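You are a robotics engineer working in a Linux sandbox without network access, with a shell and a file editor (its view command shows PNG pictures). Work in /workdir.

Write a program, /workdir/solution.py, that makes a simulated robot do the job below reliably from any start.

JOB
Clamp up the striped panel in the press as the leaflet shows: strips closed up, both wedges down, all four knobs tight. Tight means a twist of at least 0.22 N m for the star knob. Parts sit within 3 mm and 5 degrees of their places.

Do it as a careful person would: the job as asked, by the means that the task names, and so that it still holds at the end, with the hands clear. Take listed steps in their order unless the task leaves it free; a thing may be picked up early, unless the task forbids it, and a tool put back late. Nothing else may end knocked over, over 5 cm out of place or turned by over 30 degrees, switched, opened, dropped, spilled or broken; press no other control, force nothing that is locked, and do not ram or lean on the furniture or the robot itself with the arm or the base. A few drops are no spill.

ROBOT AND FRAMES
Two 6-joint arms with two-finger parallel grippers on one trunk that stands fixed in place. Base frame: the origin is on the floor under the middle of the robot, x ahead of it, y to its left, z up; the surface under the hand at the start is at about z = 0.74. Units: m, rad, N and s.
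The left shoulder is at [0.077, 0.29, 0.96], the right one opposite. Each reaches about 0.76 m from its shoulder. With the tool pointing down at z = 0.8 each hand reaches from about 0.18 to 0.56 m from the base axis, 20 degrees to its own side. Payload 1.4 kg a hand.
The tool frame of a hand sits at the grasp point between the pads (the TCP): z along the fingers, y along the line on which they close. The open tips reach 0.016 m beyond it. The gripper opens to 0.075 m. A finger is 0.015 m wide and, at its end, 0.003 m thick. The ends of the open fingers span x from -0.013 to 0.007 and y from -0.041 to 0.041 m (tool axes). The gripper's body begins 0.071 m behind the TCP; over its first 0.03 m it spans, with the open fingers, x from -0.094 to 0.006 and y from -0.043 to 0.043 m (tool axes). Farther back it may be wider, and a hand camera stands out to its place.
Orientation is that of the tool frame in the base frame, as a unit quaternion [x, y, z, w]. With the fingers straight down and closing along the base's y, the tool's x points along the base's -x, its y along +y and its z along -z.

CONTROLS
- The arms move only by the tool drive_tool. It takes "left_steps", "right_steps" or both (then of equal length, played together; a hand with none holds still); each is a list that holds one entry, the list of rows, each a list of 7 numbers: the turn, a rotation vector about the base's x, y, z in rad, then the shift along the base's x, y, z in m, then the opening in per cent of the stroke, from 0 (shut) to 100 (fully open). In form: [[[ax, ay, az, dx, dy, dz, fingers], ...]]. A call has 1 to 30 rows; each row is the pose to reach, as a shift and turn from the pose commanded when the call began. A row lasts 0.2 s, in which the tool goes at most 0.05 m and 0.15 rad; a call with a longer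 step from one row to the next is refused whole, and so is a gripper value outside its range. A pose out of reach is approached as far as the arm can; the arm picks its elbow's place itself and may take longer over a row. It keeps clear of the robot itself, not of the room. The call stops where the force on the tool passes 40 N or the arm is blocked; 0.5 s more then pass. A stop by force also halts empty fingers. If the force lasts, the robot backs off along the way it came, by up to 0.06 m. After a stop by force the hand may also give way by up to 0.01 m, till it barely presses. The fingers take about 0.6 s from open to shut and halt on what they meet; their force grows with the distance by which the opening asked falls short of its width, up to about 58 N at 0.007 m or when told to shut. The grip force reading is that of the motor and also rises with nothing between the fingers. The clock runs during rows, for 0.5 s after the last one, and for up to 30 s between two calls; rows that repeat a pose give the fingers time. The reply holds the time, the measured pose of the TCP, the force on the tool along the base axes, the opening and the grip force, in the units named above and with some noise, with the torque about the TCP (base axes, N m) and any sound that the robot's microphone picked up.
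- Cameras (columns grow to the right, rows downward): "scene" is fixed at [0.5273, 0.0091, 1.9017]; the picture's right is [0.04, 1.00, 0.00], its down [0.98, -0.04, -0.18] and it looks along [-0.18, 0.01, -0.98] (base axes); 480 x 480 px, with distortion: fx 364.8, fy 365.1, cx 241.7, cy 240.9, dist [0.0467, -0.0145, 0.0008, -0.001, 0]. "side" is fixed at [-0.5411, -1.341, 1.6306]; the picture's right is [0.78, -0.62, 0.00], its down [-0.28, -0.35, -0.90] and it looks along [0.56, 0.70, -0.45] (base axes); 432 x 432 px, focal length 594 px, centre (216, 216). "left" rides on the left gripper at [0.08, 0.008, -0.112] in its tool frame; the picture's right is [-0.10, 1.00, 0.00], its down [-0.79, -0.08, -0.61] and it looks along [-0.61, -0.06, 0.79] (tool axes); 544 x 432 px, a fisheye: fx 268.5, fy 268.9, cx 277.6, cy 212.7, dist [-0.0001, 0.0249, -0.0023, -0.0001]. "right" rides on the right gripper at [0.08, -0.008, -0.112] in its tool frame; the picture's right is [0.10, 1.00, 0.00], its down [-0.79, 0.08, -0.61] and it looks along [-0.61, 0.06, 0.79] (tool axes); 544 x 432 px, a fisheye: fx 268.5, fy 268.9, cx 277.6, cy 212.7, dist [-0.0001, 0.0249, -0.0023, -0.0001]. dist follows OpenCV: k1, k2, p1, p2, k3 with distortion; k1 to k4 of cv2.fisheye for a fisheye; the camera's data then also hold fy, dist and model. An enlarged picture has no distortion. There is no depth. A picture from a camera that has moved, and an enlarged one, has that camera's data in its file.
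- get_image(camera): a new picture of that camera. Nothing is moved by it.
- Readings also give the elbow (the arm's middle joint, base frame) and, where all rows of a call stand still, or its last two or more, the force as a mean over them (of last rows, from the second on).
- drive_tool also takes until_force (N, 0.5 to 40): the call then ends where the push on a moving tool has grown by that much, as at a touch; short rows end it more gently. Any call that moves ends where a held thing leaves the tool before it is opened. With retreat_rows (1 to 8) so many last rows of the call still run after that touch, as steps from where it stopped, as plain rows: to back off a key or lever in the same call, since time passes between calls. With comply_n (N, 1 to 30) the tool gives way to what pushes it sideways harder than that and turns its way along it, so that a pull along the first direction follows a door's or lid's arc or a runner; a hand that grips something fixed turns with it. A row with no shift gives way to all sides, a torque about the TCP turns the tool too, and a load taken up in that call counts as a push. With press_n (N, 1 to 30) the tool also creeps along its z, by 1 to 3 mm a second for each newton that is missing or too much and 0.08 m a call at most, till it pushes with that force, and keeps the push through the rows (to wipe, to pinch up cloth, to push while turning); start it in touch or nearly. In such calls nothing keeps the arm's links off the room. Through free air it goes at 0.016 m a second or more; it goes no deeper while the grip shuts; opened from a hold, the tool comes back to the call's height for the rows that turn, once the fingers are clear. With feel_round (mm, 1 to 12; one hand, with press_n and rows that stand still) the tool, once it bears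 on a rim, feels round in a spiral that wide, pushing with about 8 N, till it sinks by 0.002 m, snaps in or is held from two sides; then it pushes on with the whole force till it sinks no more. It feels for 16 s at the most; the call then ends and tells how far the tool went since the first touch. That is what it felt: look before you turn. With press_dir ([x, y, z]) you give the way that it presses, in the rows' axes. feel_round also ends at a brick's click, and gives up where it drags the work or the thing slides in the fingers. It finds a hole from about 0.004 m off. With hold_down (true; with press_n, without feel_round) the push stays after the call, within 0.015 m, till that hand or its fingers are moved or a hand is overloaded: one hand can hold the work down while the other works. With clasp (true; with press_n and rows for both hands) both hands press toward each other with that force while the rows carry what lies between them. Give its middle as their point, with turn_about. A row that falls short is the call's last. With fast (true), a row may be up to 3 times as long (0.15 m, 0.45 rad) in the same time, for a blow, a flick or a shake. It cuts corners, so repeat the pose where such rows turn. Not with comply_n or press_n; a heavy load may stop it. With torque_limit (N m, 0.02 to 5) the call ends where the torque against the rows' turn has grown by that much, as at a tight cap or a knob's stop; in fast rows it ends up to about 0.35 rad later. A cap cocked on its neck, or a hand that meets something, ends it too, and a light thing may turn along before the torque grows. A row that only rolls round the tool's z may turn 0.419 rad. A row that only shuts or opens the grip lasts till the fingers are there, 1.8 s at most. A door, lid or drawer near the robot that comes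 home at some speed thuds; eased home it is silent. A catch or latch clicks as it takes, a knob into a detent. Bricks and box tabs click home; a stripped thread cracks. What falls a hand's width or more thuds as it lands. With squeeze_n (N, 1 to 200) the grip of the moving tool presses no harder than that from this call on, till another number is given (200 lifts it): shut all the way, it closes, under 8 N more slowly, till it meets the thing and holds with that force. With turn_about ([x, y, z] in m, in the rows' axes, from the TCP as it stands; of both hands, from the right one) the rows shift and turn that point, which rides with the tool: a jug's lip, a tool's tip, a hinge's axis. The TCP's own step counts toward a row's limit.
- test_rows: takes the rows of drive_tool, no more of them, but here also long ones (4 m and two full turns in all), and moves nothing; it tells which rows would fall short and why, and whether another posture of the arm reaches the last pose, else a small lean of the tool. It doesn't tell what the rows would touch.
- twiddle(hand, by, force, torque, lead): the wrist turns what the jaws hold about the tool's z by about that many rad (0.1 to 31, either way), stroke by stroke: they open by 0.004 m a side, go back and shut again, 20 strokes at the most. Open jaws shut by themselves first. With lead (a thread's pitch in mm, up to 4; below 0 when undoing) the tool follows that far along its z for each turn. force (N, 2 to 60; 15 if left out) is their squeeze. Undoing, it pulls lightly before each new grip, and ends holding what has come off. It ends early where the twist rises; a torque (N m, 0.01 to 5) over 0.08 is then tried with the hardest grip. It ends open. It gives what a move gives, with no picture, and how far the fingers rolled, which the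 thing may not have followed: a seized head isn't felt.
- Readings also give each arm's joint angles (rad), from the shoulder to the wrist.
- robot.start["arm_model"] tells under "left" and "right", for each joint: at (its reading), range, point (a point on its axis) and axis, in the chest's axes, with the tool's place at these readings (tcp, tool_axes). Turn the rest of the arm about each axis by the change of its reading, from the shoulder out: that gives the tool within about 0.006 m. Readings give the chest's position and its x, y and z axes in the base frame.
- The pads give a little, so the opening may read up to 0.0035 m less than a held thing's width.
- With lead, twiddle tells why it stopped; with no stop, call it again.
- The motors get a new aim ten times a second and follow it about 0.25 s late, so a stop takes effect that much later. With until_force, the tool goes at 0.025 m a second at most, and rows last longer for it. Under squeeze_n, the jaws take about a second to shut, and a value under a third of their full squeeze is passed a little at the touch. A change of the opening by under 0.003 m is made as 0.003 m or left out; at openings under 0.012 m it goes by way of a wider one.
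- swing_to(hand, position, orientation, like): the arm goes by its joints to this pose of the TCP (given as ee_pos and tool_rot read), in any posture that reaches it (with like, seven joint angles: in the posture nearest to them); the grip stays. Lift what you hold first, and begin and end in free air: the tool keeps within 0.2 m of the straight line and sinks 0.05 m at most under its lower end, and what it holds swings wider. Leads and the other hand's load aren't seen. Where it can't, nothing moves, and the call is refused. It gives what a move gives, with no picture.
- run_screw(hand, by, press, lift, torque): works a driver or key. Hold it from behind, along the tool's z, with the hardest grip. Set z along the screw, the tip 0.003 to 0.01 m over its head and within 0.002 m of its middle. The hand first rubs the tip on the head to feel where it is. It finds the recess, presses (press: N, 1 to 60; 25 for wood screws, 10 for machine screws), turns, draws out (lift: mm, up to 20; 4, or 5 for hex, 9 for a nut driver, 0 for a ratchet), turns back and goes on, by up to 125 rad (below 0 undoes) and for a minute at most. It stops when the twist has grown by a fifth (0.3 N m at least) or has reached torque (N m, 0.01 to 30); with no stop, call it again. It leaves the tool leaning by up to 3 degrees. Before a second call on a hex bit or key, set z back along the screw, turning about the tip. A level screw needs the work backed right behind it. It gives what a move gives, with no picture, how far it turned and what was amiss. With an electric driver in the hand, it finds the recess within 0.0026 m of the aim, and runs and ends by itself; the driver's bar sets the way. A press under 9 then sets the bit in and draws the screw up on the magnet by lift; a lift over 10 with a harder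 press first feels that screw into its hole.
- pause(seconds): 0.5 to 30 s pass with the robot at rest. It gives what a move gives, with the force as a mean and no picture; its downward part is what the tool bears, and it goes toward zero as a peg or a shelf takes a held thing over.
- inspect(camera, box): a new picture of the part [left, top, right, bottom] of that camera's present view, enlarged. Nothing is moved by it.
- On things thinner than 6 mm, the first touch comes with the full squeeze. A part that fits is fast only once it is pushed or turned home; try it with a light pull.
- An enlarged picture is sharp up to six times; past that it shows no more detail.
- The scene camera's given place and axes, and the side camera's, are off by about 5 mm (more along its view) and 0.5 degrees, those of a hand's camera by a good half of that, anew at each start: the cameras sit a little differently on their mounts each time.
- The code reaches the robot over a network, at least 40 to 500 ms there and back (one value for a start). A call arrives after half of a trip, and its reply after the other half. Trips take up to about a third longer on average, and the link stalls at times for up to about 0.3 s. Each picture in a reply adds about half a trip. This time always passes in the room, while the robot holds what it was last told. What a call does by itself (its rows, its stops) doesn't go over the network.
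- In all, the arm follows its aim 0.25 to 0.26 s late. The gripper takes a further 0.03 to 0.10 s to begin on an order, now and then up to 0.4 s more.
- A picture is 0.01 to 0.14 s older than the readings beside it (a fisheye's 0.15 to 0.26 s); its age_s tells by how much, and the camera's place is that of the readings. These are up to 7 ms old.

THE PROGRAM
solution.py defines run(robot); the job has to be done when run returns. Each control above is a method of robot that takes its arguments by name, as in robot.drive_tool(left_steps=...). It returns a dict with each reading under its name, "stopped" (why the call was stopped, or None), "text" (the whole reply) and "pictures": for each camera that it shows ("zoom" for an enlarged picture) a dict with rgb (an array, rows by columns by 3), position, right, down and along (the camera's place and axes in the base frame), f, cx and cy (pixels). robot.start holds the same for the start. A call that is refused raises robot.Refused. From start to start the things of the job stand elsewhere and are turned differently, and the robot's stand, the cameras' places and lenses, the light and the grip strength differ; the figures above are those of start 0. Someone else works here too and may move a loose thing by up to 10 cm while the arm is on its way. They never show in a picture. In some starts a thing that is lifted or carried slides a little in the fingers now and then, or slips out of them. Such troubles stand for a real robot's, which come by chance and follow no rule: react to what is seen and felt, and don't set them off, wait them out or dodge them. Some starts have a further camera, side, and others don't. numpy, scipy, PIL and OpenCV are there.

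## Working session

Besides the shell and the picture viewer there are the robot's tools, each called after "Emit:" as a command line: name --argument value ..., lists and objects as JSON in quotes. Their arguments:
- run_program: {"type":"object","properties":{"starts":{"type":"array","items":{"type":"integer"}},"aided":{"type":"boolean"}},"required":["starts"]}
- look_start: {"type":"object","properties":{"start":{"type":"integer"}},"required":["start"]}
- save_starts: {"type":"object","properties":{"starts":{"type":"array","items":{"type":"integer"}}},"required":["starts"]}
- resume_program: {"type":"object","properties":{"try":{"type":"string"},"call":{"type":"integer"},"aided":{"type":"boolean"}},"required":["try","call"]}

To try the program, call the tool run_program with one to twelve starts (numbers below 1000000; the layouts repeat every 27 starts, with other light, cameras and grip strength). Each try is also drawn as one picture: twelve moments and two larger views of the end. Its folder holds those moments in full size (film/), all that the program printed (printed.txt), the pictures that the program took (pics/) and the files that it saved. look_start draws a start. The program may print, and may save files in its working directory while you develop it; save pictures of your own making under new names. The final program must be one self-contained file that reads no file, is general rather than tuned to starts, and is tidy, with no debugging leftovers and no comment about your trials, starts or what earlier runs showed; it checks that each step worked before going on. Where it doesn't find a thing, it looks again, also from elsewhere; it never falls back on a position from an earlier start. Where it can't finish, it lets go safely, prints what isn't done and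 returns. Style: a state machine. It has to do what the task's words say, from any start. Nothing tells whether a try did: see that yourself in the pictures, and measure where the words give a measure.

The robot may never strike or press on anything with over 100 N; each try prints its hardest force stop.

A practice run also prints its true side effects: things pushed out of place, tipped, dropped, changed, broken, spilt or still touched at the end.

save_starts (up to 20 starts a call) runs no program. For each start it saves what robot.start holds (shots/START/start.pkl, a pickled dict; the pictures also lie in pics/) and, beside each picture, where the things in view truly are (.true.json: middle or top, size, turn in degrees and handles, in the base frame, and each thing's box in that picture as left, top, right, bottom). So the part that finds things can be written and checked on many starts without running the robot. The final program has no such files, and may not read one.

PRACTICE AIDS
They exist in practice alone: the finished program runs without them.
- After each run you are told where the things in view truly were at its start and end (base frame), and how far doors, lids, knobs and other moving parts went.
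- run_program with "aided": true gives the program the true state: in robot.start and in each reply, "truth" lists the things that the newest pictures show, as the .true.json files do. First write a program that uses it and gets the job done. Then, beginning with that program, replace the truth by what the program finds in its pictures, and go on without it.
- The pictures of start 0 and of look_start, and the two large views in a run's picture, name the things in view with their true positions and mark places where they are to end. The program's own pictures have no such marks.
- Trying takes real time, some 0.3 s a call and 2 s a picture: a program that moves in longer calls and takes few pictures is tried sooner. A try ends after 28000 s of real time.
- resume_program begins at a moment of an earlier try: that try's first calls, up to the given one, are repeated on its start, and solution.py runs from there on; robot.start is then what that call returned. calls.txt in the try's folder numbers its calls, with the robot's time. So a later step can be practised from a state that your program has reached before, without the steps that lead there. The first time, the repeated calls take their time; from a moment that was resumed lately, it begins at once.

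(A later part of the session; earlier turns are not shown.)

```bash
cd /workdir; cat src/f_cell.py
```

```text
# ---------------------------------------------------------------- picking and carrying

PAD = np.array([0, 0, 0.008])
LEANS = (0.15, 0.3, 0.0, 0.45, -0.15, 0.6, 0.72, -0.3, 0.84, 0.93, 0.99, 1.05, 1.11, 1.15, 1.19, 1.22)
BACK_LEANS = (-0.45, -0.6)
TILTS = (0, 0.14, -0.14, 0.28, -0.28, 0.42, -0.42)
KNOB_WIDTH, PINCH, EMPTY = 0.035, 0.023, 0.012
MEASURED = {"press", *WEIGHT}
SLIP = loose([0.002, 0.0005, 0.002], [0.02, 0.04, 0.012])
# How much wider than the thing the fingers open, the gap that the hand keeps from all else, and what that costs.
TAKING = [(0.016, 0.003, 0), (0.011, 0.0025, 2.5), (0.008, 0.0012, 4)]
BRUSHING = [(0.008, -0.0006, 8), (0.008, -0.002, 30)]
LEAVING = [(0.007, 0.002, 0), (0.003, 0.001, 2)]
# By how much a new grip has to be handier at the goal for it to be worth setting the thing down on the way.
DETOUR = 4
CLOSE = [190, 90, 370, 270]
# How a long part may lie on top of another thing: its turn, and the height of its lowest point.
ASLANT = [(0 * X, STRIP_HEIGHT)] + [(way * turn, 0) for turn in (0.45 * X, 0.07 * Y, 0.15 * Y, 0.25 * Y) for way in (1, -1)]
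# A long part that is rolled this far off its edge falls flat; one with a tongue may stay leaning on that.
TIPPING, ON_TONGUE = 0.87, 0.51
# From this cost on a hold is too cramped to trust; the opening of the fingers that shove a part instead.
CRAMPED, SHOVING = 8, 0.004


def likeness(kind, rest):
    """How many turns about the vertical leave the part alike."""
    return 1 if rest.tilt > 0 else {"knob": 24, "wedge": 1, "wide ash": 1}.get(kind, 2)


def pad_pose(point, heading, lean):
    """The tool's pose that puts the middle of the fingertips at the point."""
    R = tool_axes(heading, lean)
    return Pose(point - R @ PAD, R)


class Grip:
    """A way to hold a thing in that rest: the tool's poses in its frame, one for each turn that leaves the thing alike.

    A rough grip serves only to bring the thing to a handier spot.
    """

    def __init__(self, kind, rest, point, heading, lean, cost, rough=False):
        self.tools = [rest.inv @ turn @ pad_pose(np.array(point), heading, lean) for turn in all_round((0, 0, 0), [Pose()], likeness(kind, rest))]
        self.cost, self.rough = cost + 0.5 * (LEANS + BACK_LEANS).index(lean), rough
        self.lean = lean  #D
        self.width = KNOB_WIDTH if kind == "knob" and rest.tilt == 0 else np.ptp(SHAPES[kind].corners @ self.tools[0].R[:, 1])


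def short(by, heading, height):
    """The point at that height which a hand with that heading reaches so far before the middle."""
    return -by * np.cos(heading), -by * np.sin(heading), height


def upright_grips(kind):
    if kind == "knob":
        holds = [((0, 0, 0.0145), 0, 0), (short(0.003, 0, 0.017), 0, 10, True), (short(0.006, 0, 0.018), 0, 20, True)]
    elif kind == "wedge":
        holds = [((0, 0, 0.042), k * np.pi / 2, 9 * (k % 2)) for k in range(4)]
        holds += [(short(by, heading, height), heading, cost + 20 * abs(wrap(heading, np.pi / 2)), True) for heading in np.arange(64) * np.pi / 32
                  for by, height, cost in ((0, 0.043, 12), (0.004, 0.043, 16), (0.008, 0.044, 20), (0, 0.048, 28), (0.006, 0.048, 30), (0.009, 0.049, 36))]
    else:
        end, headings = SHAPES[kind].high[0], (0, np.pi)[:3 - likeness(kind, Pose())]
        holds = [(short(end - by, heading, 0.012), heading, cost) for heading in headings for by, cost in ((0.087, 0), (0.069, 1.5), (0.051, 4))]
        holds += [(short(by * end, heading, height), heading, 10 + 8 * abs(by) + cost, True)
                  for heading in headings for by in (0.9, 0.75, 0, -0.3, -0.6, -0.75, -0.9) for height, cost in ((0.012, 0), (0.018, 8))]
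    return [Grip(kind, Pose(), point, heading, lean, *terms) for point, heading, *terms in holds for lean in LEANS]


def squared(tool, rest, width):
    """The tool's pose on a wedge in that rest once the jaws are that far apart: they turn it square unless they hold its corners."""
    level, misfits = rest @ tool, np.abs(np.ptp(rest(SHAPES["wedge"].corners)[:, :2], axis=0) - 0.001 - width)
    jaws = np.arctan2(level.R[1, 1], level.R[0, 1]) - np.pi / 2 * misfits.argmin()
    return rest.inv @ Pose.flat(0, 0, 0, -wrap(jaws, np.pi) * (misfits.min() < 0.004)) @ level


def edge_grips(kind, rest):
    """A long part on its edge is held by its top, which leaves room to lean it over."""
    end, top = SHAPES[kind].high[:2] * [1, 2]
    return [Grip(kind, rest, (by * end, 0, top - 0.003), heading, lean, 8 * by ** 2 + 10 * rough, rough)
            for heading in (0, np.pi) for by in np.arange(-3, 4) * 0.3 for lean in LEANS[:8] for rough in (False, True)]


def toppled_grips(kind, rest):
    """A grip is rough unless its jaws close along the line that the part has tipped over and its lean allows tipping it back."""
    top = rest(SHAPES[kind].skin)[:, 2].max()
    grips = [Grip(kind, rest, (0, 0, height), way * np.pi / 2, lean, 5, True) for way, lean, height in product((1, -1), LEANS, (0.014, 0.019))]
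    grips += [Grip(kind, rest, short(by, heading, top - below), heading, lean, cost + 20 * abs(wrap(heading, np.pi / 2)), True)
              for heading in np.arange(32) * np.pi / 16 for lean in LEANS[5:] if lean > 0
              for by, below, cost in ((0, 0.008, 16), (0, 0.003, 20), (0.007, 0.003, 28), (0.004, -0.001, 36))]
    for cost, height in enumerate((0.0155,) if kind == "knob" else (0.039, 0.0225, 0.006)):
        point = rest(height * Z)
        for way, lean, above in product((1, -1), LEANS + BACK_LEANS, (0, 0.004)):
            rough = not min(BACK_LEANS) <= lean + way * min(rest.tilt, np.pi / 2) <= max(LEANS)
            grips.append(Grip(kind, rest, (*point[:2], max(point[2], 0.012) + above), np.arccos(way), lean, cost + 500 * above, rough))
    return grips


def grips_for(kind, rest):
    grips = upright_grips(kind) if rest.tilt == 0 else toppled_grips(kind, rest) if kind in TOPPLED else edge_grips(kind, rest)
    return sorted(grips, key=lambda grip: grip.cost)


GRIPS = {kind: {rest: grips_for(kind, rest) for rest in RESTS[kind]} for kind in WEIGHT}


class Hold:
    """A grip as a hand can apply it to a thing at one pose: the tool's pose on the thing, and the one it comes in with."""

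    def __init__(self, hand, grip, pose, tool, taking, opening, cost):
        self.hand, self.grip, self.pose, self.tool, self.taking, self.opening = hand, grip, pose, tool, taking, opening
        self.cost, self.total = cost, cost + grip.cost


class Cell:
    """The bench with what is known to be on it, and the two hands that work there."""

    def __init__(self, robot):
        self.robot = robot
        self.hands = [Hand(robot, name) for name in SIDE]
        self.survey, self.things, self.press, self.wary = Survey(robot), [], None, True

    def lying_about(self):
        return [thing for thing in self.things if all(thing is not hand.held for hand in self.hands)]

    def handiest(self):
        return sorted(self.hands, key=lambda hand: hand.parked)

    # ---- looking through a hand

    def compare(self, hand, views, doubts):
        """Match the hand's pictures to the things near it; the held one is added to the doubts."""
        camera, spread = hand.camera_spread()
        tool = hand.tool
        items = {thing: Item(thing.shape, thing.pose, doubts.get(thing, thing.doubt), measured=thing.kind in MEASURED)
                 for thing in self.lying_about() if np.linalg.norm(thing.middle - camera.p) < 0.28 + thing.shape.radius}
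        if hand.held:
            pose = tool @ hand.grasp
            slip = np.block([[tool.R, skew(tool(PAD) - pose.p) @ tool.R], [np.zeros((3, 3)), tool.R]])
            doubts[hand.held] = slip @ hand.slip
            items[hand.held] = Item(hand.held.shape, pose, doubts[hand.held], rides=True)
        fingers = Item(hand_shape(hand.width), tool, rides=True, measured=False)
        return Match(views, camera, spread, [*items.values(), fingers]).search(), items

    def look(self, hand, doubts=None, zoom=None, strict=True):
        """Look through the hand and correct the things' places, the grasp and the arm's errors.

        The things named in the doubts, and the held one, are searched for more widely if they fit poorly.
        A picture that fits poorly as a whole corrects nothing; in a strict look the held thing has to be seen.
        """
        hand.settle()
        views, doubts = [hand.picture()] + ([hand.picture(zoom)] if zoom else []), dict(doubts or {})
        match, items = self.compare(hand, views, doubts)
        if self.press in items and hand.regain(match, items[self.press]):
            match, items = self.compare(hand, views, doubts)
        tool = hand.tool
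        for thing, doubt in doubts.items():
            if items[thing].seen > 10:
                self.reconsider(match, thing, items[thing], doubt)
        note("look", hand.name, "agree", match.agree, "cam", match.start.twist_to(match.camera) * 1e3, [(t.kind, round(i.seen), round(float(i.agree), 2), round(float(i.firm), 2)) for t, i in items.items() if i.seen > 10])  #D
        DEV.show(match)  #D
        fits = sum(item.seen * (item.agree - 0.45) for item in items.values() if not item.rides and item.seen > 10) >= 0
        if fits:
            hand.learn(match)
        for thing, item in items.items():
            item.found = item.seen > 10 and item.agree > 0.45 and (fits or item.rides)
            if item.found and item.rides:
                note("  grasp change", hand.grasp.twist_to(tool.inv @ item.pose) * 1e3)  #D
                hand.grasp = tool.inv @ item.pose
            elif item.found and (thing in doubts or not thing.settled):
                thing.pose, thing.sighted = item.pose, thing.sighted or item.seen > 50
        if hand.held and (hand.width < EMPTY or strict and not (fits and items[hand.held].found)):
            raise Trouble(f"the {hand.held.kind} is not seen in the fingers")
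        return match, items

    def reconsider(self, match, thing, item, doubt):
        """Try other poses for a thing that fits poorly or may have fallen: farther off, in another rest, or aslant."""
        margin = 0.03 if thing.toppled else 0.12
        if thing.kind in TOPPLED and not thing.examined and (thing.toppled or item.quality < 0.6):
            note("  any rest", thing.kind, item.agree, item.firm)  #D
            match.retry(item, all_round(thing.place, RESTS[thing.kind]), lying(0.004, 0.25), margin)
        if item.agree < 0.55 or item.firm < 0.25 and not (item.rides and thing.kind == "wedge"):
            note("  retry", thing.kind, item.agree, item.firm)  #D
            widest = doubt[:, np.linalg.norm(doubt[:3], axis=0).argmax()]
            match.retry(item, [item.start.nudged(k * widest) for k in (0, -2, 2)], doubt * (5 if item.rides else 2))
        if thing.kind not in TOPPLED and item.firm < 0.25:
            match.slide(item, doubt)
        inside = np.abs(self.press.pose.inv(thing.middle)[:2]).max() < 0.1
        if thing.kind not in TOPPLED and not item.rides and (thing.misses or thing.toppled or not inside):
            level = Pose.flat(*thing.middle[:2], BENCH + RUNNER_TOP * inside, thing.pose.yaw)
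            axes = np.kron(np.eye(2), level.R)
            if thing.toppled or item.quality < 0.6:
                note("  on edge?", thing.kind, item.agree, item.firm)  #D
                match.retry(item, [level @ rest for rest in RESTS[thing.kind]], lying(0.005, 0.02), margin)
                note("   ->", item.agree, item.firm, item.pose.tilt)  #D
            if item.quality < 0.6 and "walnut" in thing.kind:
                leaning = [level @ grounded(thing.shape, rot((np.pi / 2 + way * ON_TONGUE) * X)) for way in (1, -1)]
                match.retry(item, leaning, axes @ loose([0.007, 0.007, 0.001], [0.04, 0.003, 0.02]), 0.12)
                note("   leaning ->", item.agree, item.firm, item.pose.tilt)  #D
            if item.quality < 0.55:
                aslant = [level @ grounded(thing.shape, rot(turn)).shifted(up * Z) for turn, up in ASLANT]
                match.retry(item, aslant, axes @ loose(0.004, [0.15, 0.03, 0.02]), 0.15)
                note("   aslant ->", item.agree, item.firm, level.twist_to(item.pose) * 1e3)  #D

    def measure(self, hand, thing, doubt, zoom=None):
        """Look for the thing through the hand and correct its pose."""
        match, items = self.look(hand, {thing: doubt}, zoom)
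        if not items[thing].found:
            thing.misses += 1
            raise Trouble(f"the {thing.kind} is not where it was expected")
        return match, items

    def view(self, place, height):
        """Bring a hand with open fingers to where its camera looks down on the place; gives that hand, if one can."""
        for lean, back in ((0.15, 0), (0.45, 0.02), (0.72, 0.05), (0.93, 0.08), (1.05, 0.12)):
            for hand, aside in product(sorted(self.hands, key=lambda hand: -hand.side * place[1]), (0, 0.4, -0.4)):
                heading = bearing(hand.side, place) + aside
                tool = pad_pose(place + height * Z - back * rot(heading * Z)[:, 0], heading, lean)
                if self.reaches(hand, tool) and self.clearance(tool, STROKE) > 0.015:
                    hand.opening = STROKE
                    self.travel(hand, tool)
                    return hand
        return None

    def sight(self, thing, doubt):
        """Examine a thing from above, where nothing hides it."""
        hand = self.view(thing.place, 0.11)
        if hand is None:
            thing.misses += 1
            raise Trouble(f"no hand can look at a {thing.kind}")
        self.measure(hand, thing, lying(doubt, 0.003 / thing.shape.radius), hand.box_round(thing.middle, 150))
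        thing.examined = True

    def search(self, kind, near):
        """Look over the bench through the hands, from that point outward, for a part that the scene camera misses."""
        shape, places = SHAPES[kind], self.press.pose(np.array([[x, y, 0] for x in (-0.1, 0.1) for y in np.arange(-0.48, 0.5, 0.16)]))
        for place in sorted(places, key=lambda place: np.linalg.norm(place - near)):
            hand = self.view(place, 0.17)
            if hand is None:
                continue
            match, items = self.look(hand)
            rivals, known = [], [thing for thing in self.things if thing.kind != "stranger"]
            covers = [items[thing] for thing in known if thing in items] + match.items[-1:]
            for level in (0, RUNNER_TOP, PANEL_TOP):
                points = place + grid(0.13, 0.1, 0.003) + level * Z
                inside, borne = (np.any([thing.holds(points + h * Z) for thing in known], 0) for h in (0.005, -0.005))
                shifts = points[~inside & (borne | (level == 0))] - place
                for rest in RESTS[kind] if len(shifts) else ():
                    pose = sweep(match.views[0], match.camera, shape, all_round(place, [rest], int(1000 * shape.radius)), shifts)
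                    for slide in [0] if kind in TOPPLED else np.arange(-4, 5) * 0.01:
                        rivals.append(Item(shape, pose @ Pose(slide * X), lying(0.003, 0.003 / shape.radius)))
< truncated lines 253-448 >
... @ hold.taking, planned @ back.inv
        note("pick", thing.kind, "seen off", planned.twist_to(thing.pose) * 1e3, round(items[thing].quality, 2))  #D
        tool = thing.pose @ hold.taking
        for other, item in items.items():
            odd = item.quality < 0.48 if other is thing and not blind else item.seen > 60 and item.agree < 0.25
            if self.wary and odd and other.gap(hand_shape(hand.width), tool, 0.08) < 0.08:
                self.wary = False
                raise Trouble(f"a {other.kind} has been moved")
        change, ways = planned.twist_to(thing.pose), [hand.solve(tool.shifted(h * Z), -0.01) for h in (0, 0.02)]
        if any(q is None for q in ways):
            return False
        easy = ways[0][2] > STRETCHED and self.clearance(tool, hold.opening, ignore=[thing]) > 0.003
        if np.linalg.norm(change[:3]) > (0.014 if easy else 0.005) or np.linalg.norm(change[3:]) > 0.3:
            return False
        hand.move(tool.shifted(0.02 * Z), tool.shifted(0.008 * Z))
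        hand.arrive(tool, tool.shifted(0.008 * Z))
        note("arrived", (hand.tool.p - tool.p) * 1e3, hand.force)  #D
        if hand.tool.p[2] > tool.p[2] + 0.008:
            thing.misses += 1
            raise Trouble(f"the fingers do not get down beside the {thing.kind}")
        hand.set_opening(0)
        note("gripped", thing.kind, hand.width, hold.grip.width, "off", tool.inv(hand.tool.p) * 1e3)  #D
        leeway = 0.012 if hold.grip.rough or thing.toppled else 0.0035
        if not (EMPTY if blind else hold.grip.width - 0.0015 - leeway) < hand.width < hold.grip.width - 0.0015 + leeway:
            thing.misses += 1
            raise Trouble(f"the fingers missed the {thing.kind}")
        if blind and thing.kind == "wedge":
            hold.tool = squared(hold.tool, rest, hand.width)
        grasp = hand.tool.inv @ thing.pose
        hand.held, hand.grasp = thing, Pose(grasp.p * [1, 0, 1] + hold.tool.inv.p * Y, hold.tool.inv.R)
        hand.slip = np.c_[SLIP, np.r_[0, 0, 0, 0.2 * hold.tool.R[2]]] if blind or thing.kind == "knob" else SLIP
        self.wary, thing.settled, thing.misses, thing.taken_from = True, False, 0, thing.pose
        self.rise(hand, 0.025)
        if self.look(hand, zoom=CLOSE if thing.kind in TOPPLED else None, strict=False)[1][thing].agree > 0.7:
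            hand.slip = 0.4 * hand.slip
        return True

    def release(self, hand, spare=0.010):
        hand.held.pose = hand.tool @ hand.grasp
        hand.held = None
        hand.set_opening(hand.width + spare)

    def hover(self, hand, pose, zoom=None):
        """Bring the held thing to the pose and see how it lies in the fingers; go on until the two agree."""
        thing = hand.held
        for _ in range(4):
            self.travel(hand, pose @ hand.grasp.inv)
            if not self.look(hand, zoom=zoom, strict=False)[1][thing].found:
                self.rise(hand, 0.02)
                self.look(hand, zoom=zoom)
            elif np.linalg.norm((hand.tool @ hand.grasp)(thing.shape.corners) - pose(thing.shape.corners), axis=1).max() < 0.008:
                return
        raise Trouble(f"the {thing.kind} does not come to lie over its place")

    def set_down(self, hand, spot):
        """Set the held thing on the bench; from under one that leans there, the lower finger is drawn out sideways."""
        def level(pose):
            return spot.nudged(spot.twist_to(pose) * [1, 1, 0, 0, 0, 1])

        thing = hand.held
        self.travel(hand, spot.shifted(0.015 * Z) @ hand.grasp.inv)
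        self.look(hand, zoom=CLOSE if thing.kind in TOPPLED else None, strict=False)
        aim = level(hand.tool @ hand.grasp)
        hand.move(*[aim.shifted(h * Z) @ hand.grasp.inv for h in (0.008, -0.001)], step=0.004, learn=0)
        self.release(hand, 0.02 if thing.kind in TOPPLED else 0.01)
        thing.pose, thing.sighted, thing.examined = level(thing.pose), False, False
        thing.turn_known &= thing.kind != "wedge"
        if thing.kind not in TOPPLED and (spot @ thing.rest.inv).tilt > 0.5:
            hand.move(hand.tool.shifted(0.022 * spot.R[:, 1]), step=0.005, learn=0)
            thing.pose = Pose.flat(*(thing.middle + 0.008 * spot.R[:, 1])[:2], BENCH, thing.pose.yaw)
            thing.turn_known = thing.kind != "wide ash"
        self.rise(hand, 0.035)

    def put_aside(self, hand):
        """Stand the held thing on the nearest free spot that the hand can reach with it, or else where it was taken from."""
        thing = hand.held
        thing.pose = hand.tool @ hand.grasp
        for spot in self.free_spots(thing, thing.rest):
            for place in (spot @ turn for turn in all_round((0, 0, 0), [Pose()], likeness(thing.kind, thing.rest))):
                tool = place @ hand.grasp.inv
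                if hand.solve(tool, 0.15) is not None and self.reaches(hand, tool) and self.clearance(tool.shifted(0.005 * Z), hand.width + 0.012) > 0.002:
                    return self.set_down(hand, place)
        with suppress(Trouble):
            self.set_down(hand, thing.taken_from)
        if hand.held:
            drop = next(h for h in np.arange(0, 0.5, 0.002) if self.clearance(hand.tool.shifted(-h * Z), hand.width, thing, hand.grasp) < 0.001)
            hand.move(hand.tool.shifted(-drop * Z), learn=0)
            self.release(hand)

    def find_groove(self, strip):
        """Look at a long side of a wide ash strip, and turn its frame so that the groove lies at -y."""
        along = np.arange(-0.11, 0.11, 0.002)
        for offset, side in ((0.15, 1), (0.15, -1), (0.09, 1), (0.09, -1), (0.22, 1), (0.22, -1)):
            face = np.array([[(x, side * strip.shape.high[1], z) for x in along] for z in (0.0035, 0.0075, 0.009, 0.0105, 0.0148)])
            point = strip.pose((0, side * offset, 0.075))
            stands = ((hand, pad_pose(point + 0.03 * unit((point - shoulder(hand.side)) * [1, 1, 0]), heading, lean))
                      for lean in (0.15, 0.45, 0.72) for hand in sorted(self.hands, key=lambda hand: -hand.side * point[1])
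                      for heading in wrap(strip.pose.yaw, np.pi) + np.array([0, np.pi]))
            hand, tool = next(((hand, tool) for hand, tool in stands
                               if self.reaches(hand, tool) and self.clearance(tool, STROKE) > 0.015), (None, None))
            if hand is None:
                continue
            hand.opening = STROKE
            self.travel(hand, tool)
            match, items = self.measure(hand, strip, lying(0.003, 0.02), hand.box_round(strip.middle, 200))
            if strip.toppled:
                return
            shade = match.brightness(items[strip].local(face))
            shade = shade[:, ~np.isnan(shade).any(0)]
            note("GROOVE", side, offset, shade.shape[1], np.median(shade, 1) if shade.size else None, np.degrees(strip.pose.yaw), strip.pose.p)  #D
            if shade.shape[1] > 30:
                groove = np.median(shade[1:4].min(0) / shade[[0, 4]].mean(0))
                note("  ratio", groove)  #D
                if not 0.85 < groove < 0.9:
                    if (groove < 0.85) == (side > 0):
                        strip.pose = strip.pose @ Pose.flat(0, 0, 0, np.pi)
                    strip.turn_known = True
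                    return
        raise Trouble("the groove of a wide ash strip cannot be seen")

    def find_slope(self, wedge):
        """Look at a wedge across its corners, up to three times, until one of its four turns fits clearly best."""
        def stand(heading):
            stands = ((hand, Pose(wedge.middle, tool_axes(heading, lean)) @ Pose((-0.024, 0, -0.07)))
                      for lean in (0.45, 0.6, 0.3, 0.72, 0.84) for hand in self.handiest())
            return next(((hand, tool) for hand, tool in stands if self.reaches(hand, tool) and self.clearance(tool, STROKE) > 0.012), None)

        headings = [wedge.pose.yaw + (k + 0.5) * np.pi / 2 + aside for aside in (0, 0.35, -0.35) for k in range(4)]
        for hand, tool in islice(filter(None, map(stand, headings)), 3):
            hand.opening = STROKE
            self.travel(hand, tool)
            match, items = self.measure(hand, wedge, lying(0.003, 0.1))
            if wedge.toppled:
                return
            turns = [wedge.pose @ Pose.flat(0, 0, 0, k * np.pi / 2) for k in range(4)]
            *_, second, best = sorted(match.rivals(items[wedge], turns, lying(0.003, 0.1)), key=lambda rival: rival.quality)
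            note("SLOPE", hand.name, round(best.quality, 2), round(second.quality, 2), round(best.seen), "turned by", round(np.degrees(wrap(best.pose.yaw - wedge.pose.yaw))), best.pose.p)  #D
            if best.quality > max(second.quality + 0.15, 0.55):
                wedge.pose, wedge.turn_known, wedge.examined = best.pose, True, True
                return

    def draw_in(self, knob):
        """With the hand on its side, pinch the near rim of a knob that stands too far off for a grip, and draw it nearer."""
        hand = min(self.hands, key=lambda hand: np.linalg.norm(knob.pose.p - shoulder(hand.side)))

        def pinch(aside, lean, roll):
            """The tool's pose with its lower finger under the star, and the level way in which it points."""
            heading = bearing(hand.side, knob.pose.p) + aside
            R, ahead = tool_axes(heading, lean) @ rot(roll * Z), rot(heading * Z)[:, 0]
            return Pose(knob.pose(0.016 * Z) - 0.008 * ahead - 0.016 * R[:, 2], R), ahead

        def fits(tool, ahead):
            way = [tool.shifted(-back * ahead) for back in (0, 0.03, 0.06, 0.09)]
            return all(self.reaches(hand, tool) and self.clearance(tool, PINCH, ignore=[knob]) > 0.001 for tool in way)

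        stand = next((stand for stand in product((0, 0.2, -0.2, 0.4, -0.4), (1.2, 1.1), (np.pi / 2, -np.pi / 2)) if fits(*pinch(*stand))), None)
        if stand is None:
            raise Trouble("a knob is out of reach")
        (tool, ahead), hand.opening = pinch(*stand), PINCH
        note("DRAW", stand, hand.solve(tool))  #D
        self.travel(hand, tool.shifted(0.015 * Z - 0.03 * ahead))
        for above in (0.004, 0.001):
            self.measure(hand, knob, lying(0.002, 0.1), hand.box_round(knob.middle, 180))
            tool, ahead = pinch(*stand)
            hand.move(tool.shifted(above * Z - 0.018 * ahead), step=0.004)
        hand.arrive(tool, tool.shifted(above * Z - 0.018 * ahead))
        hand.set_opening(0)
        note("pinched", hand.width, tool.inv(hand.tool.p) * 1e3)  #D
        if hand.width > 0.005:
            hand.move(tool.shifted(0.006 * Z - 0.01 * ahead), tool.shifted(0.006 * Z - 0.055 * ahead), tool.shifted(-0.06 * ahead), learn=0)
            knob.pose = knob.pose.shifted(-0.06 * ahead)
        hand.set_opening(PINCH)
        hand.move(hand.tool.shifted(0.002 * Z - 0.03 * ahead))
        knob.sighted = knob.examined = False
        self.sight(knob, 0.005)

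    def shove(self, thing):
        """Push a long part that lies close beside another along itself, until an end stands free; false where that is no help."""
        if thing.kind in TOPPLED or thing.toppled or thing.off_bench:
            return False
        here, shifts = thing.pose, []
        for by in (-0.06, 0.06, -0.09, 0.09):
            thing.pose = here @ Pose(by * X)
            if self.has_room(thing, thing.pose, -0.003):
                shifts += [(hold.total, by) for hold in self.best_holds(thing, 1) if hold.cost < CRAMPED]
        thing.pose = here
        note("SHOVE?", shifts)  #D
        for (_, by), lean, hand, turn in product(sorted(shifts), LEANS, self.handiest(), (0, np.pi)):
            ahead = np.sign(by) * here.R[:, 0]
            start = pad_pose(here(0.012 * Z) - (thing.shape.high[0] + 0.03) * ahead, here.yaw + turn, lean)
            way = [start.shifted(part * (abs(by) + 0.018) * ahead) for part in (0, 0.5, 1)]
            if self.clearance(start, SHOVING) > 0.002 and all(
                    self.reaches(hand, tool) and self.clearance(tool, SHOVING, ignore=[thing]) > 0.001 for tool in way):
                note("SHOVE", hand.name, by, lean, turn)  #D
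                hand.opening = SHOVING
                self.travel(hand, start.shifted(0.03 * Z))
                self.look(hand)
                hand.move(start.shifted(0.008 * Z), *way, way[-1].shifted(-0.012 * ahead), learn=0)
                thing.pose, thing.sighted = here @ Pose(by * X), False
                self.rise(hand, 0.04)
                self.sight(thing, 0.006)
                return True
        return False

    def next_carry(self, things, goal):
        """A carry toward the goal for one of the things, or else one that helps a toppled thing up."""
        standing = [thing for thing in things if not thing.toppled]
        carry = self.plan(standing, [goal]) if standing else None
        thing = next((thing for thing in things if thing.toppled), None)
        if carry or thing is None:
            return carry
        turns = [-min(thing.rest.tilt, np.pi / 2) * Y] if thing.kind in TOPPLED else [TIPPING * X, -TIPPING * X]
        return self.plan([thing], [spot for turn in turns for spot in self.free_spots(thing, grounded(thing.shape, rot(turn) @ thing.rest.R))])

    def fetch(self, things, goal):
        """Take one of the things so that it can go to the goal; gives the hand and the thing's pose there."""
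        for _ in range(12):
            for thing in things:
                if not thing.turn_known and not thing.toppled:
                    (self.find_slope if thing.kind == "wedge" else self.find_groove)(thing)
            carry = self.next_carry(things, goal)
            thing, hold, end = carry or (things[0], None, None)
            if not thing.examined and (carry is None or hold.grip.rough or thing.toppled):
                self.sight(thing, 0.003)
            elif carry is None and thing.kind == "knob" and not thing.toppled:
                self.draw_in(thing)
            elif (carry is None or hold.grip.rough and hold.cost >= CRAMPED) and self.shove(thing):
                continue
            elif carry is None:
                break
            else:
                note("FETCH", thing.kind, hold.hand.name, "lean", hold.grip.lean, "rough" * hold.grip.rough, "cost", hold.cost, end.cost, thing.pose.p, round(thing.rest.tilt, 1), "direct" if end.pose is goal else (end.pose.p, round(end.pose.tilt, 1)))  #D
                if self.pick(thing, hold):
                    hand, there, things = hold.hand, end.pose @ end.tool @ hold.tool.inv, [thing]
                    if hand.solve(there @ hand.grasp.inv, -0.04) is None:
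                        self.put_aside(hand)
                    elif end.pose is goal:
                        return hand, there
                    else:
                        self.set_down(hand, there)
        things[0].misses += 1
        raise Trouble(f"no way to bring a {things[0].kind} to its place")
```

```bash
cd /workdir; cat src/k_run.py; grep -v -E 'guess|^move|still|^CALL|^look|grasp change|twist' runs/088_start459/notes.txt | cut -c1-220 | sed -n '173,215p;245,300p'
```

```text
# ---------------------------------------------------------------- the state machine

class State(Enum):
    SURVEY = auto()
    CALIBRATE = auto()
    SEARCH = auto()
    LAY_STRIP = auto()
    CLOSE_STRIP = auto()
    SET_WEDGE = auto()
    DRIVE_WEDGES = auto()
    SET_BAR = auto()
    START_KNOB = auto()
    RUN_DOWN = auto()
    TIGHTEN = auto()
    CHECK = auto()
    RECOVER = auto()
    GIVE_UP = auto()
    END = auto()


STUDS = [np.array([e * STUD_X, s * STUD_Y, 0]) for e in (1, -1) for s in (-1, 1)]
ORDER = [kind for kind, _, _ in PANEL] + ["wedge"] * 2 + ["bar"] * 2 + ["knob"] * 4
# After so many troubles in a row the job is given up; after so many misses a part counts as lost.
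PATIENCE, LOST = 10, 2


class Job(Press):
    def __init__(self, robot):
        super().__init__(robot)
        self.uncalibrated, self.closed, self.driven, self.tight = list(self.hands), 0, False, []
        self.troubles, self.last_seen = [], {}

    def lacks(self, kind):
        """Whether no part of that kind is at hand, or one has been lost from sight and may lie in the way."""
        return not self.spare(kind) or kind in self.last_seen and sum(thing.kind == kind for thing in self.things) < COUNT[kind]

    def steps_left(self):
        """The states whose work is not yet done, in their order, each with what is lacking."""
        strips, knobs = len(self.in_press("ash") + self.in_press("walnut")), self.in_press("knob")
        steps = [(self.uncalibrated, State.CALIBRATE, "finding the hands"),
                 (self.closed < strips, State.CLOSE_STRIP, "closing up the strips"),
                 (len(knobs) < 4 and self.lacks(ORDER[len(self.placed)]), State.SEARCH, "finding the next part"),
                 (strips < len(PANEL), State.LAY_STRIP, "laying the strips"),
                 (len(self.in_press("wedge")) < 2, State.SET_WEDGE, "setting the wedges"),
                 (not self.driven, State.DRIVE_WEDGES, "pushing the wedges down"),
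                 (len(self.in_press("bar")) < 2, State.SET_BAR, "laying the bars"),
                 (len(knobs) < 4, State.START_KNOB, "putting on the knobs"),
                 (any(knob.turned < FREE_RUN and knob.twist < TIGHT for knob in knobs), State.RUN_DOWN, "running the knobs down"),
                 (len(self.tight) < 8, State.TIGHTEN, "tightening the knobs"),
                 (True, State.CHECK, "the last check")]
        return {state: work for due, state, work in steps if due}

    def on_survey(self):
        for hand in self.hands:
            if self.press is None:
                hand.park()
            self.retire(hand)
        if self.press is None:
            self.press = self.survey.find_press()
        else:
            self.survey.photograph(self.press)
        loose_before = [thing for thing in self.things if thing.weight and thing not in self.placed]
        self.survey.doubted += [thing.place for thing in loose_before if thing.misses or thing.examined]
        kept = self.placed + [thing for thing in loose_before if thing.off_bench and thing.misses < LOST]
        self.things = [self.press] + kept + self.survey.find_loose(self.press, kept)
        for thing in loose_before:
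            thing.examined = False
            if all(other.kind != thing.kind or np.linalg.norm(other.place - thing.place) > 0.02 for other in self.things):
                self.last_seen[thing.kind] = thing.place
        note("SURVEY", [(t.kind, round(getattr(t, "quality", 0), 1)) for t in self.things if t not in kept])  #D
        note("MISSING", [kind for kind in COUNT if sum(thing.kind == kind for thing in self.things) < COUNT[kind]], "TOPPLED" * any(t.weight and t.toppled for t in self.things))  #D

    def on_search(self):
        """Look again for the part that is needed next: from above, and then through the hands."""
        kind = ORDER[len(self.placed)]
        self.on_survey()
        if self.lacks(kind):
            self.search(kind, self.last_seen.pop(kind, self.press.pose.p))

    def on_calibrate(self):
        self.calibrate(self.uncalibrated[0])
        self.uncalibrated.pop(0)

    def on_lay_strip(self):
        self.lay_strip(self.closed)

    def on_close_strip(self):
        if not self.close_strip(self.closed):
            self.placed.pop()
            raise Trouble("a strip does not close up")
        self.closed += 1

    def on_set_wedge(self):
        self.set_wedge((-1, 1)[len(self.in_press("wedge"))])

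    def on_drive_wedges(self):
        for height in (0.005, 0.0017):
            for wedge in self.in_press("wedge"):
                if self.wedge_height(wedge) > height:
                    self.tap_wedge(wedge, height)
        self.settle_panel()
        self.driven = True

    def on_set_bar(self):
        self.set_bar((-1, 1)[len(self.in_press("bar"))])

    def on_start_knob(self):
        self.start_knob(STUDS[len(self.in_press("knob"))])

    def on_run_down(self):
        self.screw(next(knob for knob in self.in_press("knob")[::-1] if knob.turned < FREE_RUN and knob.twist < TIGHT), FREE_RUN)

    def on_tighten(self):
        """Go round the knobs twice, since each one shifts the load on its partner."""
        knob = self.in_press("knob")[len(self.tight) % 4]
        if not self.screw(knob):
            raise Trouble("a knob does not get tight")
        self.tight.append(knob)

    def on_check(self):
        off = self.misplaced()
        for hand in self.hands:
            self.retire(hand)
        twists = ", ".join(f"{knob.twist:.2f}" for knob in self.in_press("knob"))
        print("not done: out of place is a " + " and a ".join(off) if off else f"done: strips closed up, wedges down, knobs tight at {twists} N m")
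        return State.END

    def let_go(self):
        """Put down what is still held, and free the fingers."""
        for hand in self.hands:
            if hand.held and hand.width > EMPTY:
                self.rise(hand, BENCH + 0.12 - hand.tool.p[2])
                self.put_aside(hand)
            if hand.held:
                hand.held.pose, hand.held.misses, hand.held = hand.tool @ hand.grasp, LOST, None
            if hand.opening < hand.width:
                hand.set_opening(hand.width + 0.012)

    def on_recover(self):
        print(f"recovering: {self.troubles[-1]}")
        self.let_go()
        return State.SURVEY

    def on_give_up(self):
        print(f"not done: {', '.join(self.steps_left().values())} ({self.troubles[-1]})")
        self.let_go()
        for hand in self.hands:
            self.retire(hand)
        return State.END

    def run(self, state=State.SURVEY):
        while state is not State.END:
            note("STATE", state.name, getattr(self.robot, "n", 0), getattr(self.robot, "last", {}).get("clock"))  #D
            DEV.hook(self, state)  #D
            try:
                before, after = state, getattr(self, "on_" + state.name.lower())()
                state = after or next(iter(self.steps_left()))
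                if before not in (State.SURVEY, State.SEARCH, State.RECOVER):
                    self.troubles = []
            except Trouble as trouble:
                note("TROUBLE", trouble)  #D
                self.troubles.append(trouble)
                if state is State.GIVE_UP:
                    return
                state = State.RECOVER if len(self.troubles) < PATIENCE else State.GIVE_UP


def run(robot):
    Job(robot).run()
STATE LAY_STRIP 314 588.7
  retry wide ash 0.7366 0.0179
  slide [2.62 0.03 0.  ] True 0.733 0.7303 was 0.7366 0.0179
  on edge? wide ash 0.7366 0.0179
   -> 0.7366 0.0179 0.0
   aslant -> 0.9035 0.3892 [   0.86   -5.98   -5.42 -233.28  -35.21   28.88]
  pic 65
GROOVE 1 0.15 110 [148.42 168.42 159.21 136.93 108.91] 0.5924 [0.43 0.44 0.73]
  ratio 1.0675
  retry wide ash 0.392 0.3652
  on edge? wide ash 0.392 0.3652
   -> 0.9199 0.9556 0.0
  pic 66
FETCH wide ash left lean 0.15  cost 0 0 [0.42 0.44 0.74] 0.0 (array([0.42, 0.3 , 0.74]), 0.0)
  pic 67
pick wide ash seen off [ 1.41 -0.71  0.    0.    0.   -1.86] 0.98
arrived [-0.36  0.44 -0.16] [-0.4 -0.1  1. ]
gripped wide ash 0.0355 0.036 off [0.71 0.27 1.35]
  pic 68
  pic 69
FETCH wide ash left lean 0.15  cost 0 2 [0.42 0.3  0.74] 0.0 direct
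  pic 70
pick wide ash seen off [-0.01  0.17  0.   -0.   -0.   -1.6 ] 0.73
arrived [-0.79  0.17 -1.2 ] [-0.2  1.5  0.9]
gripped wide ash 0.0355 0.036 off [-0.3  -0.52  1.4 ]
  pic 71
  pic 72
  pic 73
SITS wide ash [0.6, -1.5, -0.0, 0.0, 0.0, -1.0]
STATE CLOSE_STRIP 355 669.6
  pic 74
SITS wide ash [0.5, 0.4, 0.5, -24.1, -1.3, 0.1]
  pic 75
strip 6 short 6.9847 slack [8.13 6.85] [4.78 4.06 4.19 3.32 3.57 5.54]
  pic 76
strip 6 short 6.9243 slack [7.52 6.9 ] [4.59 3.78 4.01 3.06 3.34 6.07]
  pic 77
strip 6 short 6.0283 slack [7.64 7.1 ] [4.92 3.72 4.02 2.9  3.43 6.39]
  pic 78
strip 6 short 5.9309 slack [7.72 6.61] [5.07 3.66 4.03 2.72 3.31 6.07]
  pic 79
strip 6 short 5.2332 slack [6.29 6.45] [4.93 3.58 3.83 2.57 3.08 5.41]
  pic 80
  pic 95
strip 6 short 5.1232 slack [5.38 4.9 ] [3.02 2.32 2.24 0.95 1.51 4.25]
TROUBLE a strip does not close up
STATE RECOVER 449 789.6
STATE SURVEY 452 792.8
SURVEY [('press', 0), ('leaflet', 0), ('bar', 1.9), ('bar', 1.9), ('knob', 1.7), ('knob', 1.7), ('knob', 1.7), ('knob', 1.7), ('wedge', 1.9), ('wedge', 1.7), ('stranger', 0), ('stranger', 0), ('stranger', 0)]
MISSING [] 
STATE LAY_STRIP 465 803.7
  pic 96
FETCH wide ash right lean 0.0 rough cost 13.7 0 [ 0.4  -0.02  0.77] 0.0 (array([ 0.42, -0.25,  0.74]), 0.0)
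  pic 97
pick wide ash seen off [  0.44  -1.28   0.97   5.07 -26.67  -0.93] 0.99
arrived [-0.62 -0.59 -0.39] [-0.2 -2.7  1.8]
gripped wide ash 0.0049 0.036 off [  0.14  -5.59 -17.1 ]
TROUBLE the fingers missed the wide ash
STATE RECOVER 475 875.3
STATE SURVEY 478 877.7
SURVEY [('press', 0), ('leaflet', 0), ('bar', 1.9), ('bar', 1.9), ('knob', 1.8), ('knob', 1.7), ('knob', 1.7), ('knob', 1.7), ('wedge', 1.9), ('wedge', 1.7), ('stranger', 0), ('stranger', 0), ('stranger', 0)]
MISSING [] 
STATE LAY_STRIP 490 889.6
  retry wide ash 0.3862 0.245
  on edge? wide ash 0.4125 0.371
   -> 0.96 0.6483 1.5708
  pic 98
FETCH wide ash right lean 0.15  cost 0 0 [ 0.4  -0.02  0.79] 1.6 (array([ 0.42, -0.24,  0.77]), 2.4)
  retry wide ash 0.6819 0.1176
  on edge? wide ash 0.9909 0.7602
   -> 0.9909 0.7602 1.573
  pic 99
pick wide ash seen off [ 0.26 -5.65  4.01  3.61  2.26 -0.61] 0.88
arrived [ 0.52  0.   -0.66] [1.4 0.8 0.2]
gripped wide ash 0.0175 0.018 off [ 0.51 -0.17  1.31]
  pic 100
  pic 101
  retry wide ash 0.8495 0.0023
  pic 102
GROOVE -1 0.15 110 [40.76 42.   33.64 27.01 56.28] 0.3531 [ 0.43 -0.26  0.74]
  ratio 0.5912
FETCH wide ash right lean 0.15  cost 0 0 [ 0.43 -0.26  0.74] 0.0 direct
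  pic 103
pick wide ash seen off [-0.26  0.3   0.    0.    0.   -0.23] 0.83
arrived [-0.41 -0.21 -0.48] [ 0.7 -0.5  0.9]
gripped wide ash 0.0355 0.036 off [0.31 0.13 0.49]
  pic 104
  pic 105
  pic 106
SITS wide ash [0.6, -0.4, -0.0, 0.0, -0.0, 4.0]
STATE CLOSE_STRIP 532 995.8
  pic 107
SITS wide ash [-0.3, 0.2, 0.2, -10.2, 2.7, 2.1]
  pic 108
strip 6 short 4.0778 slack [4.51 3.89] [0.89 0.45 0.58 0.65 0.82 1.04]
  pic 109
strip 6 short 2.8673 slack [2.59 2.93] [0.95 0.38 0.59 0.61 0.78 1.59]
  pic 110
strip 6 short 2.7555 slack [2.57 3.01] [1.12 0.81 0.94 0.81 0.89 2.36]
```

```bash
cd /workdir; cat tmp/mm.py; python tmp/mm.py 088_start459 65 66 101 102; grep -h -A1 GROOVE runs/08[0-8]_start*/notes.txt | grep -v '^--' | paste - - | cut -c1-140 | awk '{print}' | head -80
```

```text
import sys
from PIL import Image, ImageDraw
d=sys.argv[1]; ns=[int(a) for a in sys.argv[2:]]
ims=[Image.open(f'runs/{d}/m{n:03d}.jpg').convert('RGB') for n in ns]
H=600
ims=[im.resize((int(im.width*H/im.height),H)) for im in ims]
rows=[];cur=[];w=0
for im in ims:
    if w+im.width>1600 and cur: rows.append(cur);cur=[];w=0
    cur.append(im);w+=im.width
rows.append(cur)
out=Image.new('RGB',(max(sum(i.width for i in r) for r in rows),H*len(rows)))
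k=0
for j,r in enumerate(rows):
    x=0
    for im in r:
        ImageDraw.Draw(im).text((4,4),str(ns[k]),fill=(255,255,0));k+=1
        out.paste(im,(x,j*H));x+=im.width
out.save('tmp/mm.png')
GROOVE 1 0.15 110 [131.4  144.45 151.42 152.16 159.57] 11.1566 [0.51 0.35 0.74]	  ratio 0.9763
GROOVE 1 0.15 110 [156.46 110.36  99.56 117.9  185.1 ] -1.6613 [0.43 0.44 0.74]	  ratio 0.592
GROOVE 1 0.15 110 [155.29 110.37  98.94 114.1  186.07] -1.4933 [0.43 0.44 0.74]	  ratio 0.5792
GROOVE 1 0.15 110 [117.14 129.74 133.55 135.78 140.22] -0.1889 [0.47 0.3  0.74]	  ratio 1.0029
GROOVE 1 0.15 104 [ 84.63  88.81  80.06  73.76 124.9 ] -0.3077 [0.47 0.42 0.74]	  ratio 0.7009
GROOVE 1 0.15 104 [125.08  91.79  81.34  89.95 151.35] -0.2957 [0.47 0.42 0.74]	  ratio 0.5921
GROOVE 1 0.15 110 [46.42 51.84 54.9  56.25 60.26] 179.6018 [0.47 0.36 0.74]	  ratio 0.991
GROOVE 1 0.15 110 [41.96 65.95 54.01 35.36 55.2 ] 178.3665 [0.43 0.22 0.74]	  ratio 0.7518
GROOVE 1 0.15 110 [45.73 51.32 52.63 53.75 57.74] 177.0082 [0.41 0.38 0.74]	  ratio 0.9765
GROOVE 1 0.15 110 [132.99 151.99 162.94 168.59 178.43] -1.1098 [0.49 0.29 0.74]	  ratio 0.9761
GROOVE 1 0.15 110 [155.1  115.98 103.81 112.53 182.23] 4.8649 [0.44 0.43 0.74]	  ratio 0.6187
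GROOVE 1 0.15 110 [ 84.85  95.6  102.25 106.2  114.02] 5.6659 [0.38 0.32 0.74]	  ratio 0.9793
GROOVE 1 0.15 110 [125.65  92.87  81.47  84.86 152.08] -1.3391 [0.41 0.45 0.74]	  ratio 0.5834
GROOVE 1 0.15 110 [121.93  91.98  79.59  84.5  147.51] -1.5995 [0.41 0.45 0.74]	  ratio 0.5927
GROOVE 1 0.15 110 [136.52 102.07  87.83  93.3  160.9 ] -0.2479 [0.46 0.38 0.74]	  ratio 0.5899
GROOVE 1 0.15 110 [29.82 23.99 17.2  12.46 45.64] 175.8589 [0.4  0.24 0.74]	  ratio 0.3247
GROOVE 1 0.15 88 [136.86  94.89 104.04 105.26 163.44] 5.2593 [0.47 0.54 0.74]	  ratio 0.6462
GROOVE 1 0.15 110 [133.92 149.51 157.52 158.42 167.7 ] 4.5014 [0.42 0.39 0.74]	  ratio 1.0008
GROOVE 1 0.15 88 [149.11 104.69 113.63 114.77 178.21] 5.2783 [0.47 0.54 0.74]	  ratio 0.649
GROOVE 1 0.15 109 [50.79 57.68 60.36 61.9  65.42] 174.0352 [0.49 0.51 0.74]	  ratio 0.9924
GROOVE 1 0.15 110 [81.54 90.66 93.94 94.45 99.17] 4.6641 [0.48 0.4  0.74]	  ratio 1.0045
GROOVE 1 0.15 95 [78.14 87.57 90.94 91.06 98.16] 0.1401 [0.55 0.26 0.74]	  ratio 0.9942
GROOVE 1 0.15 98 [100.73  74.86  68.2   68.11 124.74] -1.1278 [0.5  0.41 0.74]	  ratio 0.6034
GROOVE 1 0.15 97 [ 97.19  71.16  65.04  65.99 121.1 ] -0.8409 [0.5  0.42 0.74]	  ratio 0.5839
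GROOVE 1 0.15 110 [114.61  81.    71.19  77.2  138.87] 5.5809 [0.42 0.39 0.74]	  ratio 0.564
GROOVE 1 0.15 110 [111.67 123.27 127.24 129.15 135.18] 1.9783 [0.44 0.24 0.74]	  ratio 0.9988
GROOVE 1 0.15 110 [121.31 132.94 139.25 142.59 149.43] 11.122 [0.51 0.35 0.74]	  ratio 0.9734
GROOVE 1 0.15 110 [158.04 113.85 100.35 117.36 187.32] -1.4892 [0.43 0.44 0.74]	  ratio 0.5883
GROOVE 1 0.15 110 [148.42 168.42 159.21 136.93 108.91] 0.5924 [0.43 0.44 0.73]	  ratio 1.0675
GROOVE -1 0.15 110 [40.76 42.   33.64 27.01 56.28] 0.3531 [ 0.43 -0.26  0.74]	  ratio 0.5912
GROOVE 1 0.15 110 [118.08 131.   135.31 136.88 142.64] -0.185 [0.47 0.3  0.74]	  ratio 1.0037
GROOVE 1 0.15 105 [ 83.24  86.96  79.41  74.9  125.25] -0.2745 [0.47 0.42 0.74]	  ratio 0.7082
GROOVE 1 0.15 110 [ 85.87 101.58 109.4  114.91 126.16] -1.3301 [0.47 0.35 0.74]	  ratio 0.9652
GROOVE 1 0.15 104 [ 84.04  85.55  77.21  72.04 123.83] -0.2785 [0.47 0.42 0.74]	  ratio 0.697
GROOVE 1 0.15 110 [42.95 66.91 54.72 36.14 57.15] 178.3827 [0.43 0.22 0.74]	  ratio 0.7479
GROOVE 1 0.15 109 [45.58 51.31 52.8  53.58 57.93] 176.9708 [0.41 0.38 0.74]	  ratio 0.9776
GROOVE 1 0.15 110 [44.88 50.89 52.1  52.1  56.94] 176.7798 [0.41 0.38 0.74]	  ratio 0.9814
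GROOVE 1 0.15 110 [ 83.41  95.25 102.27 105.35 113.06] 5.6597 [0.38 0.32 0.74]	  ratio 0.9808
GROOVE 1 0.15 110 [111.18  81.45  71.5   75.1  134.83] -1.3864 [0.41 0.45 0.74]	  ratio 0.5867
GROOVE 1 0.15 110 [138.58 106.17  91.08  93.94 163.71] -0.3079 [0.46 0.38 0.74]	  ratio 0.5978
GROOVE 1 0.15 110 [30.4  24.47 17.5  12.99 46.54] 175.827 [0.4  0.24 0.74]	  ratio 0.3247
GROOVE 1 0.15 110 [140.01 107.19  92.03  95.24 167.82] -0.484 [0.46 0.38 0.74]	  ratio 0.5983
GROOVE 1 0.15 90 [150.39 104.16 113.85 114.69 177.86] 5.3626 [0.47 0.54 0.74]	  ratio 0.6432
GROOVE 1 0.15 110 [129.57 145.07 151.38 153.37 160.83] 4.6209 [0.42 0.39 0.74]	  ratio 1.0014
GROOVE 1 0.15 95 [77.92 87.27 90.91 92.2  98.6 ] 0.1018 [0.55 0.26 0.74]	  ratio 0.9934
GROOVE 1 0.15 97 [ 94.15  70.21  64.3   64.41 116.79] -0.9909 [0.5  0.41 0.74]	  ratio 0.5932
GROOVE 1 0.15 97 [ 92.18  67.02  61.28  62.65 114.15] -0.7373 [0.5  0.41 0.74]	  ratio 0.589
GROOVE 1 0.15 110 [113.62 124.45 129.29 130.79 136.07] 1.9605 [0.44 0.24 0.74]	  ratio 0.999
GROOVE 1 0.15 110 [125.81  91.93  81.    84.45 153.2 ] 5.2783 [0.42 0.39 0.74]	  ratio 0.5673
```

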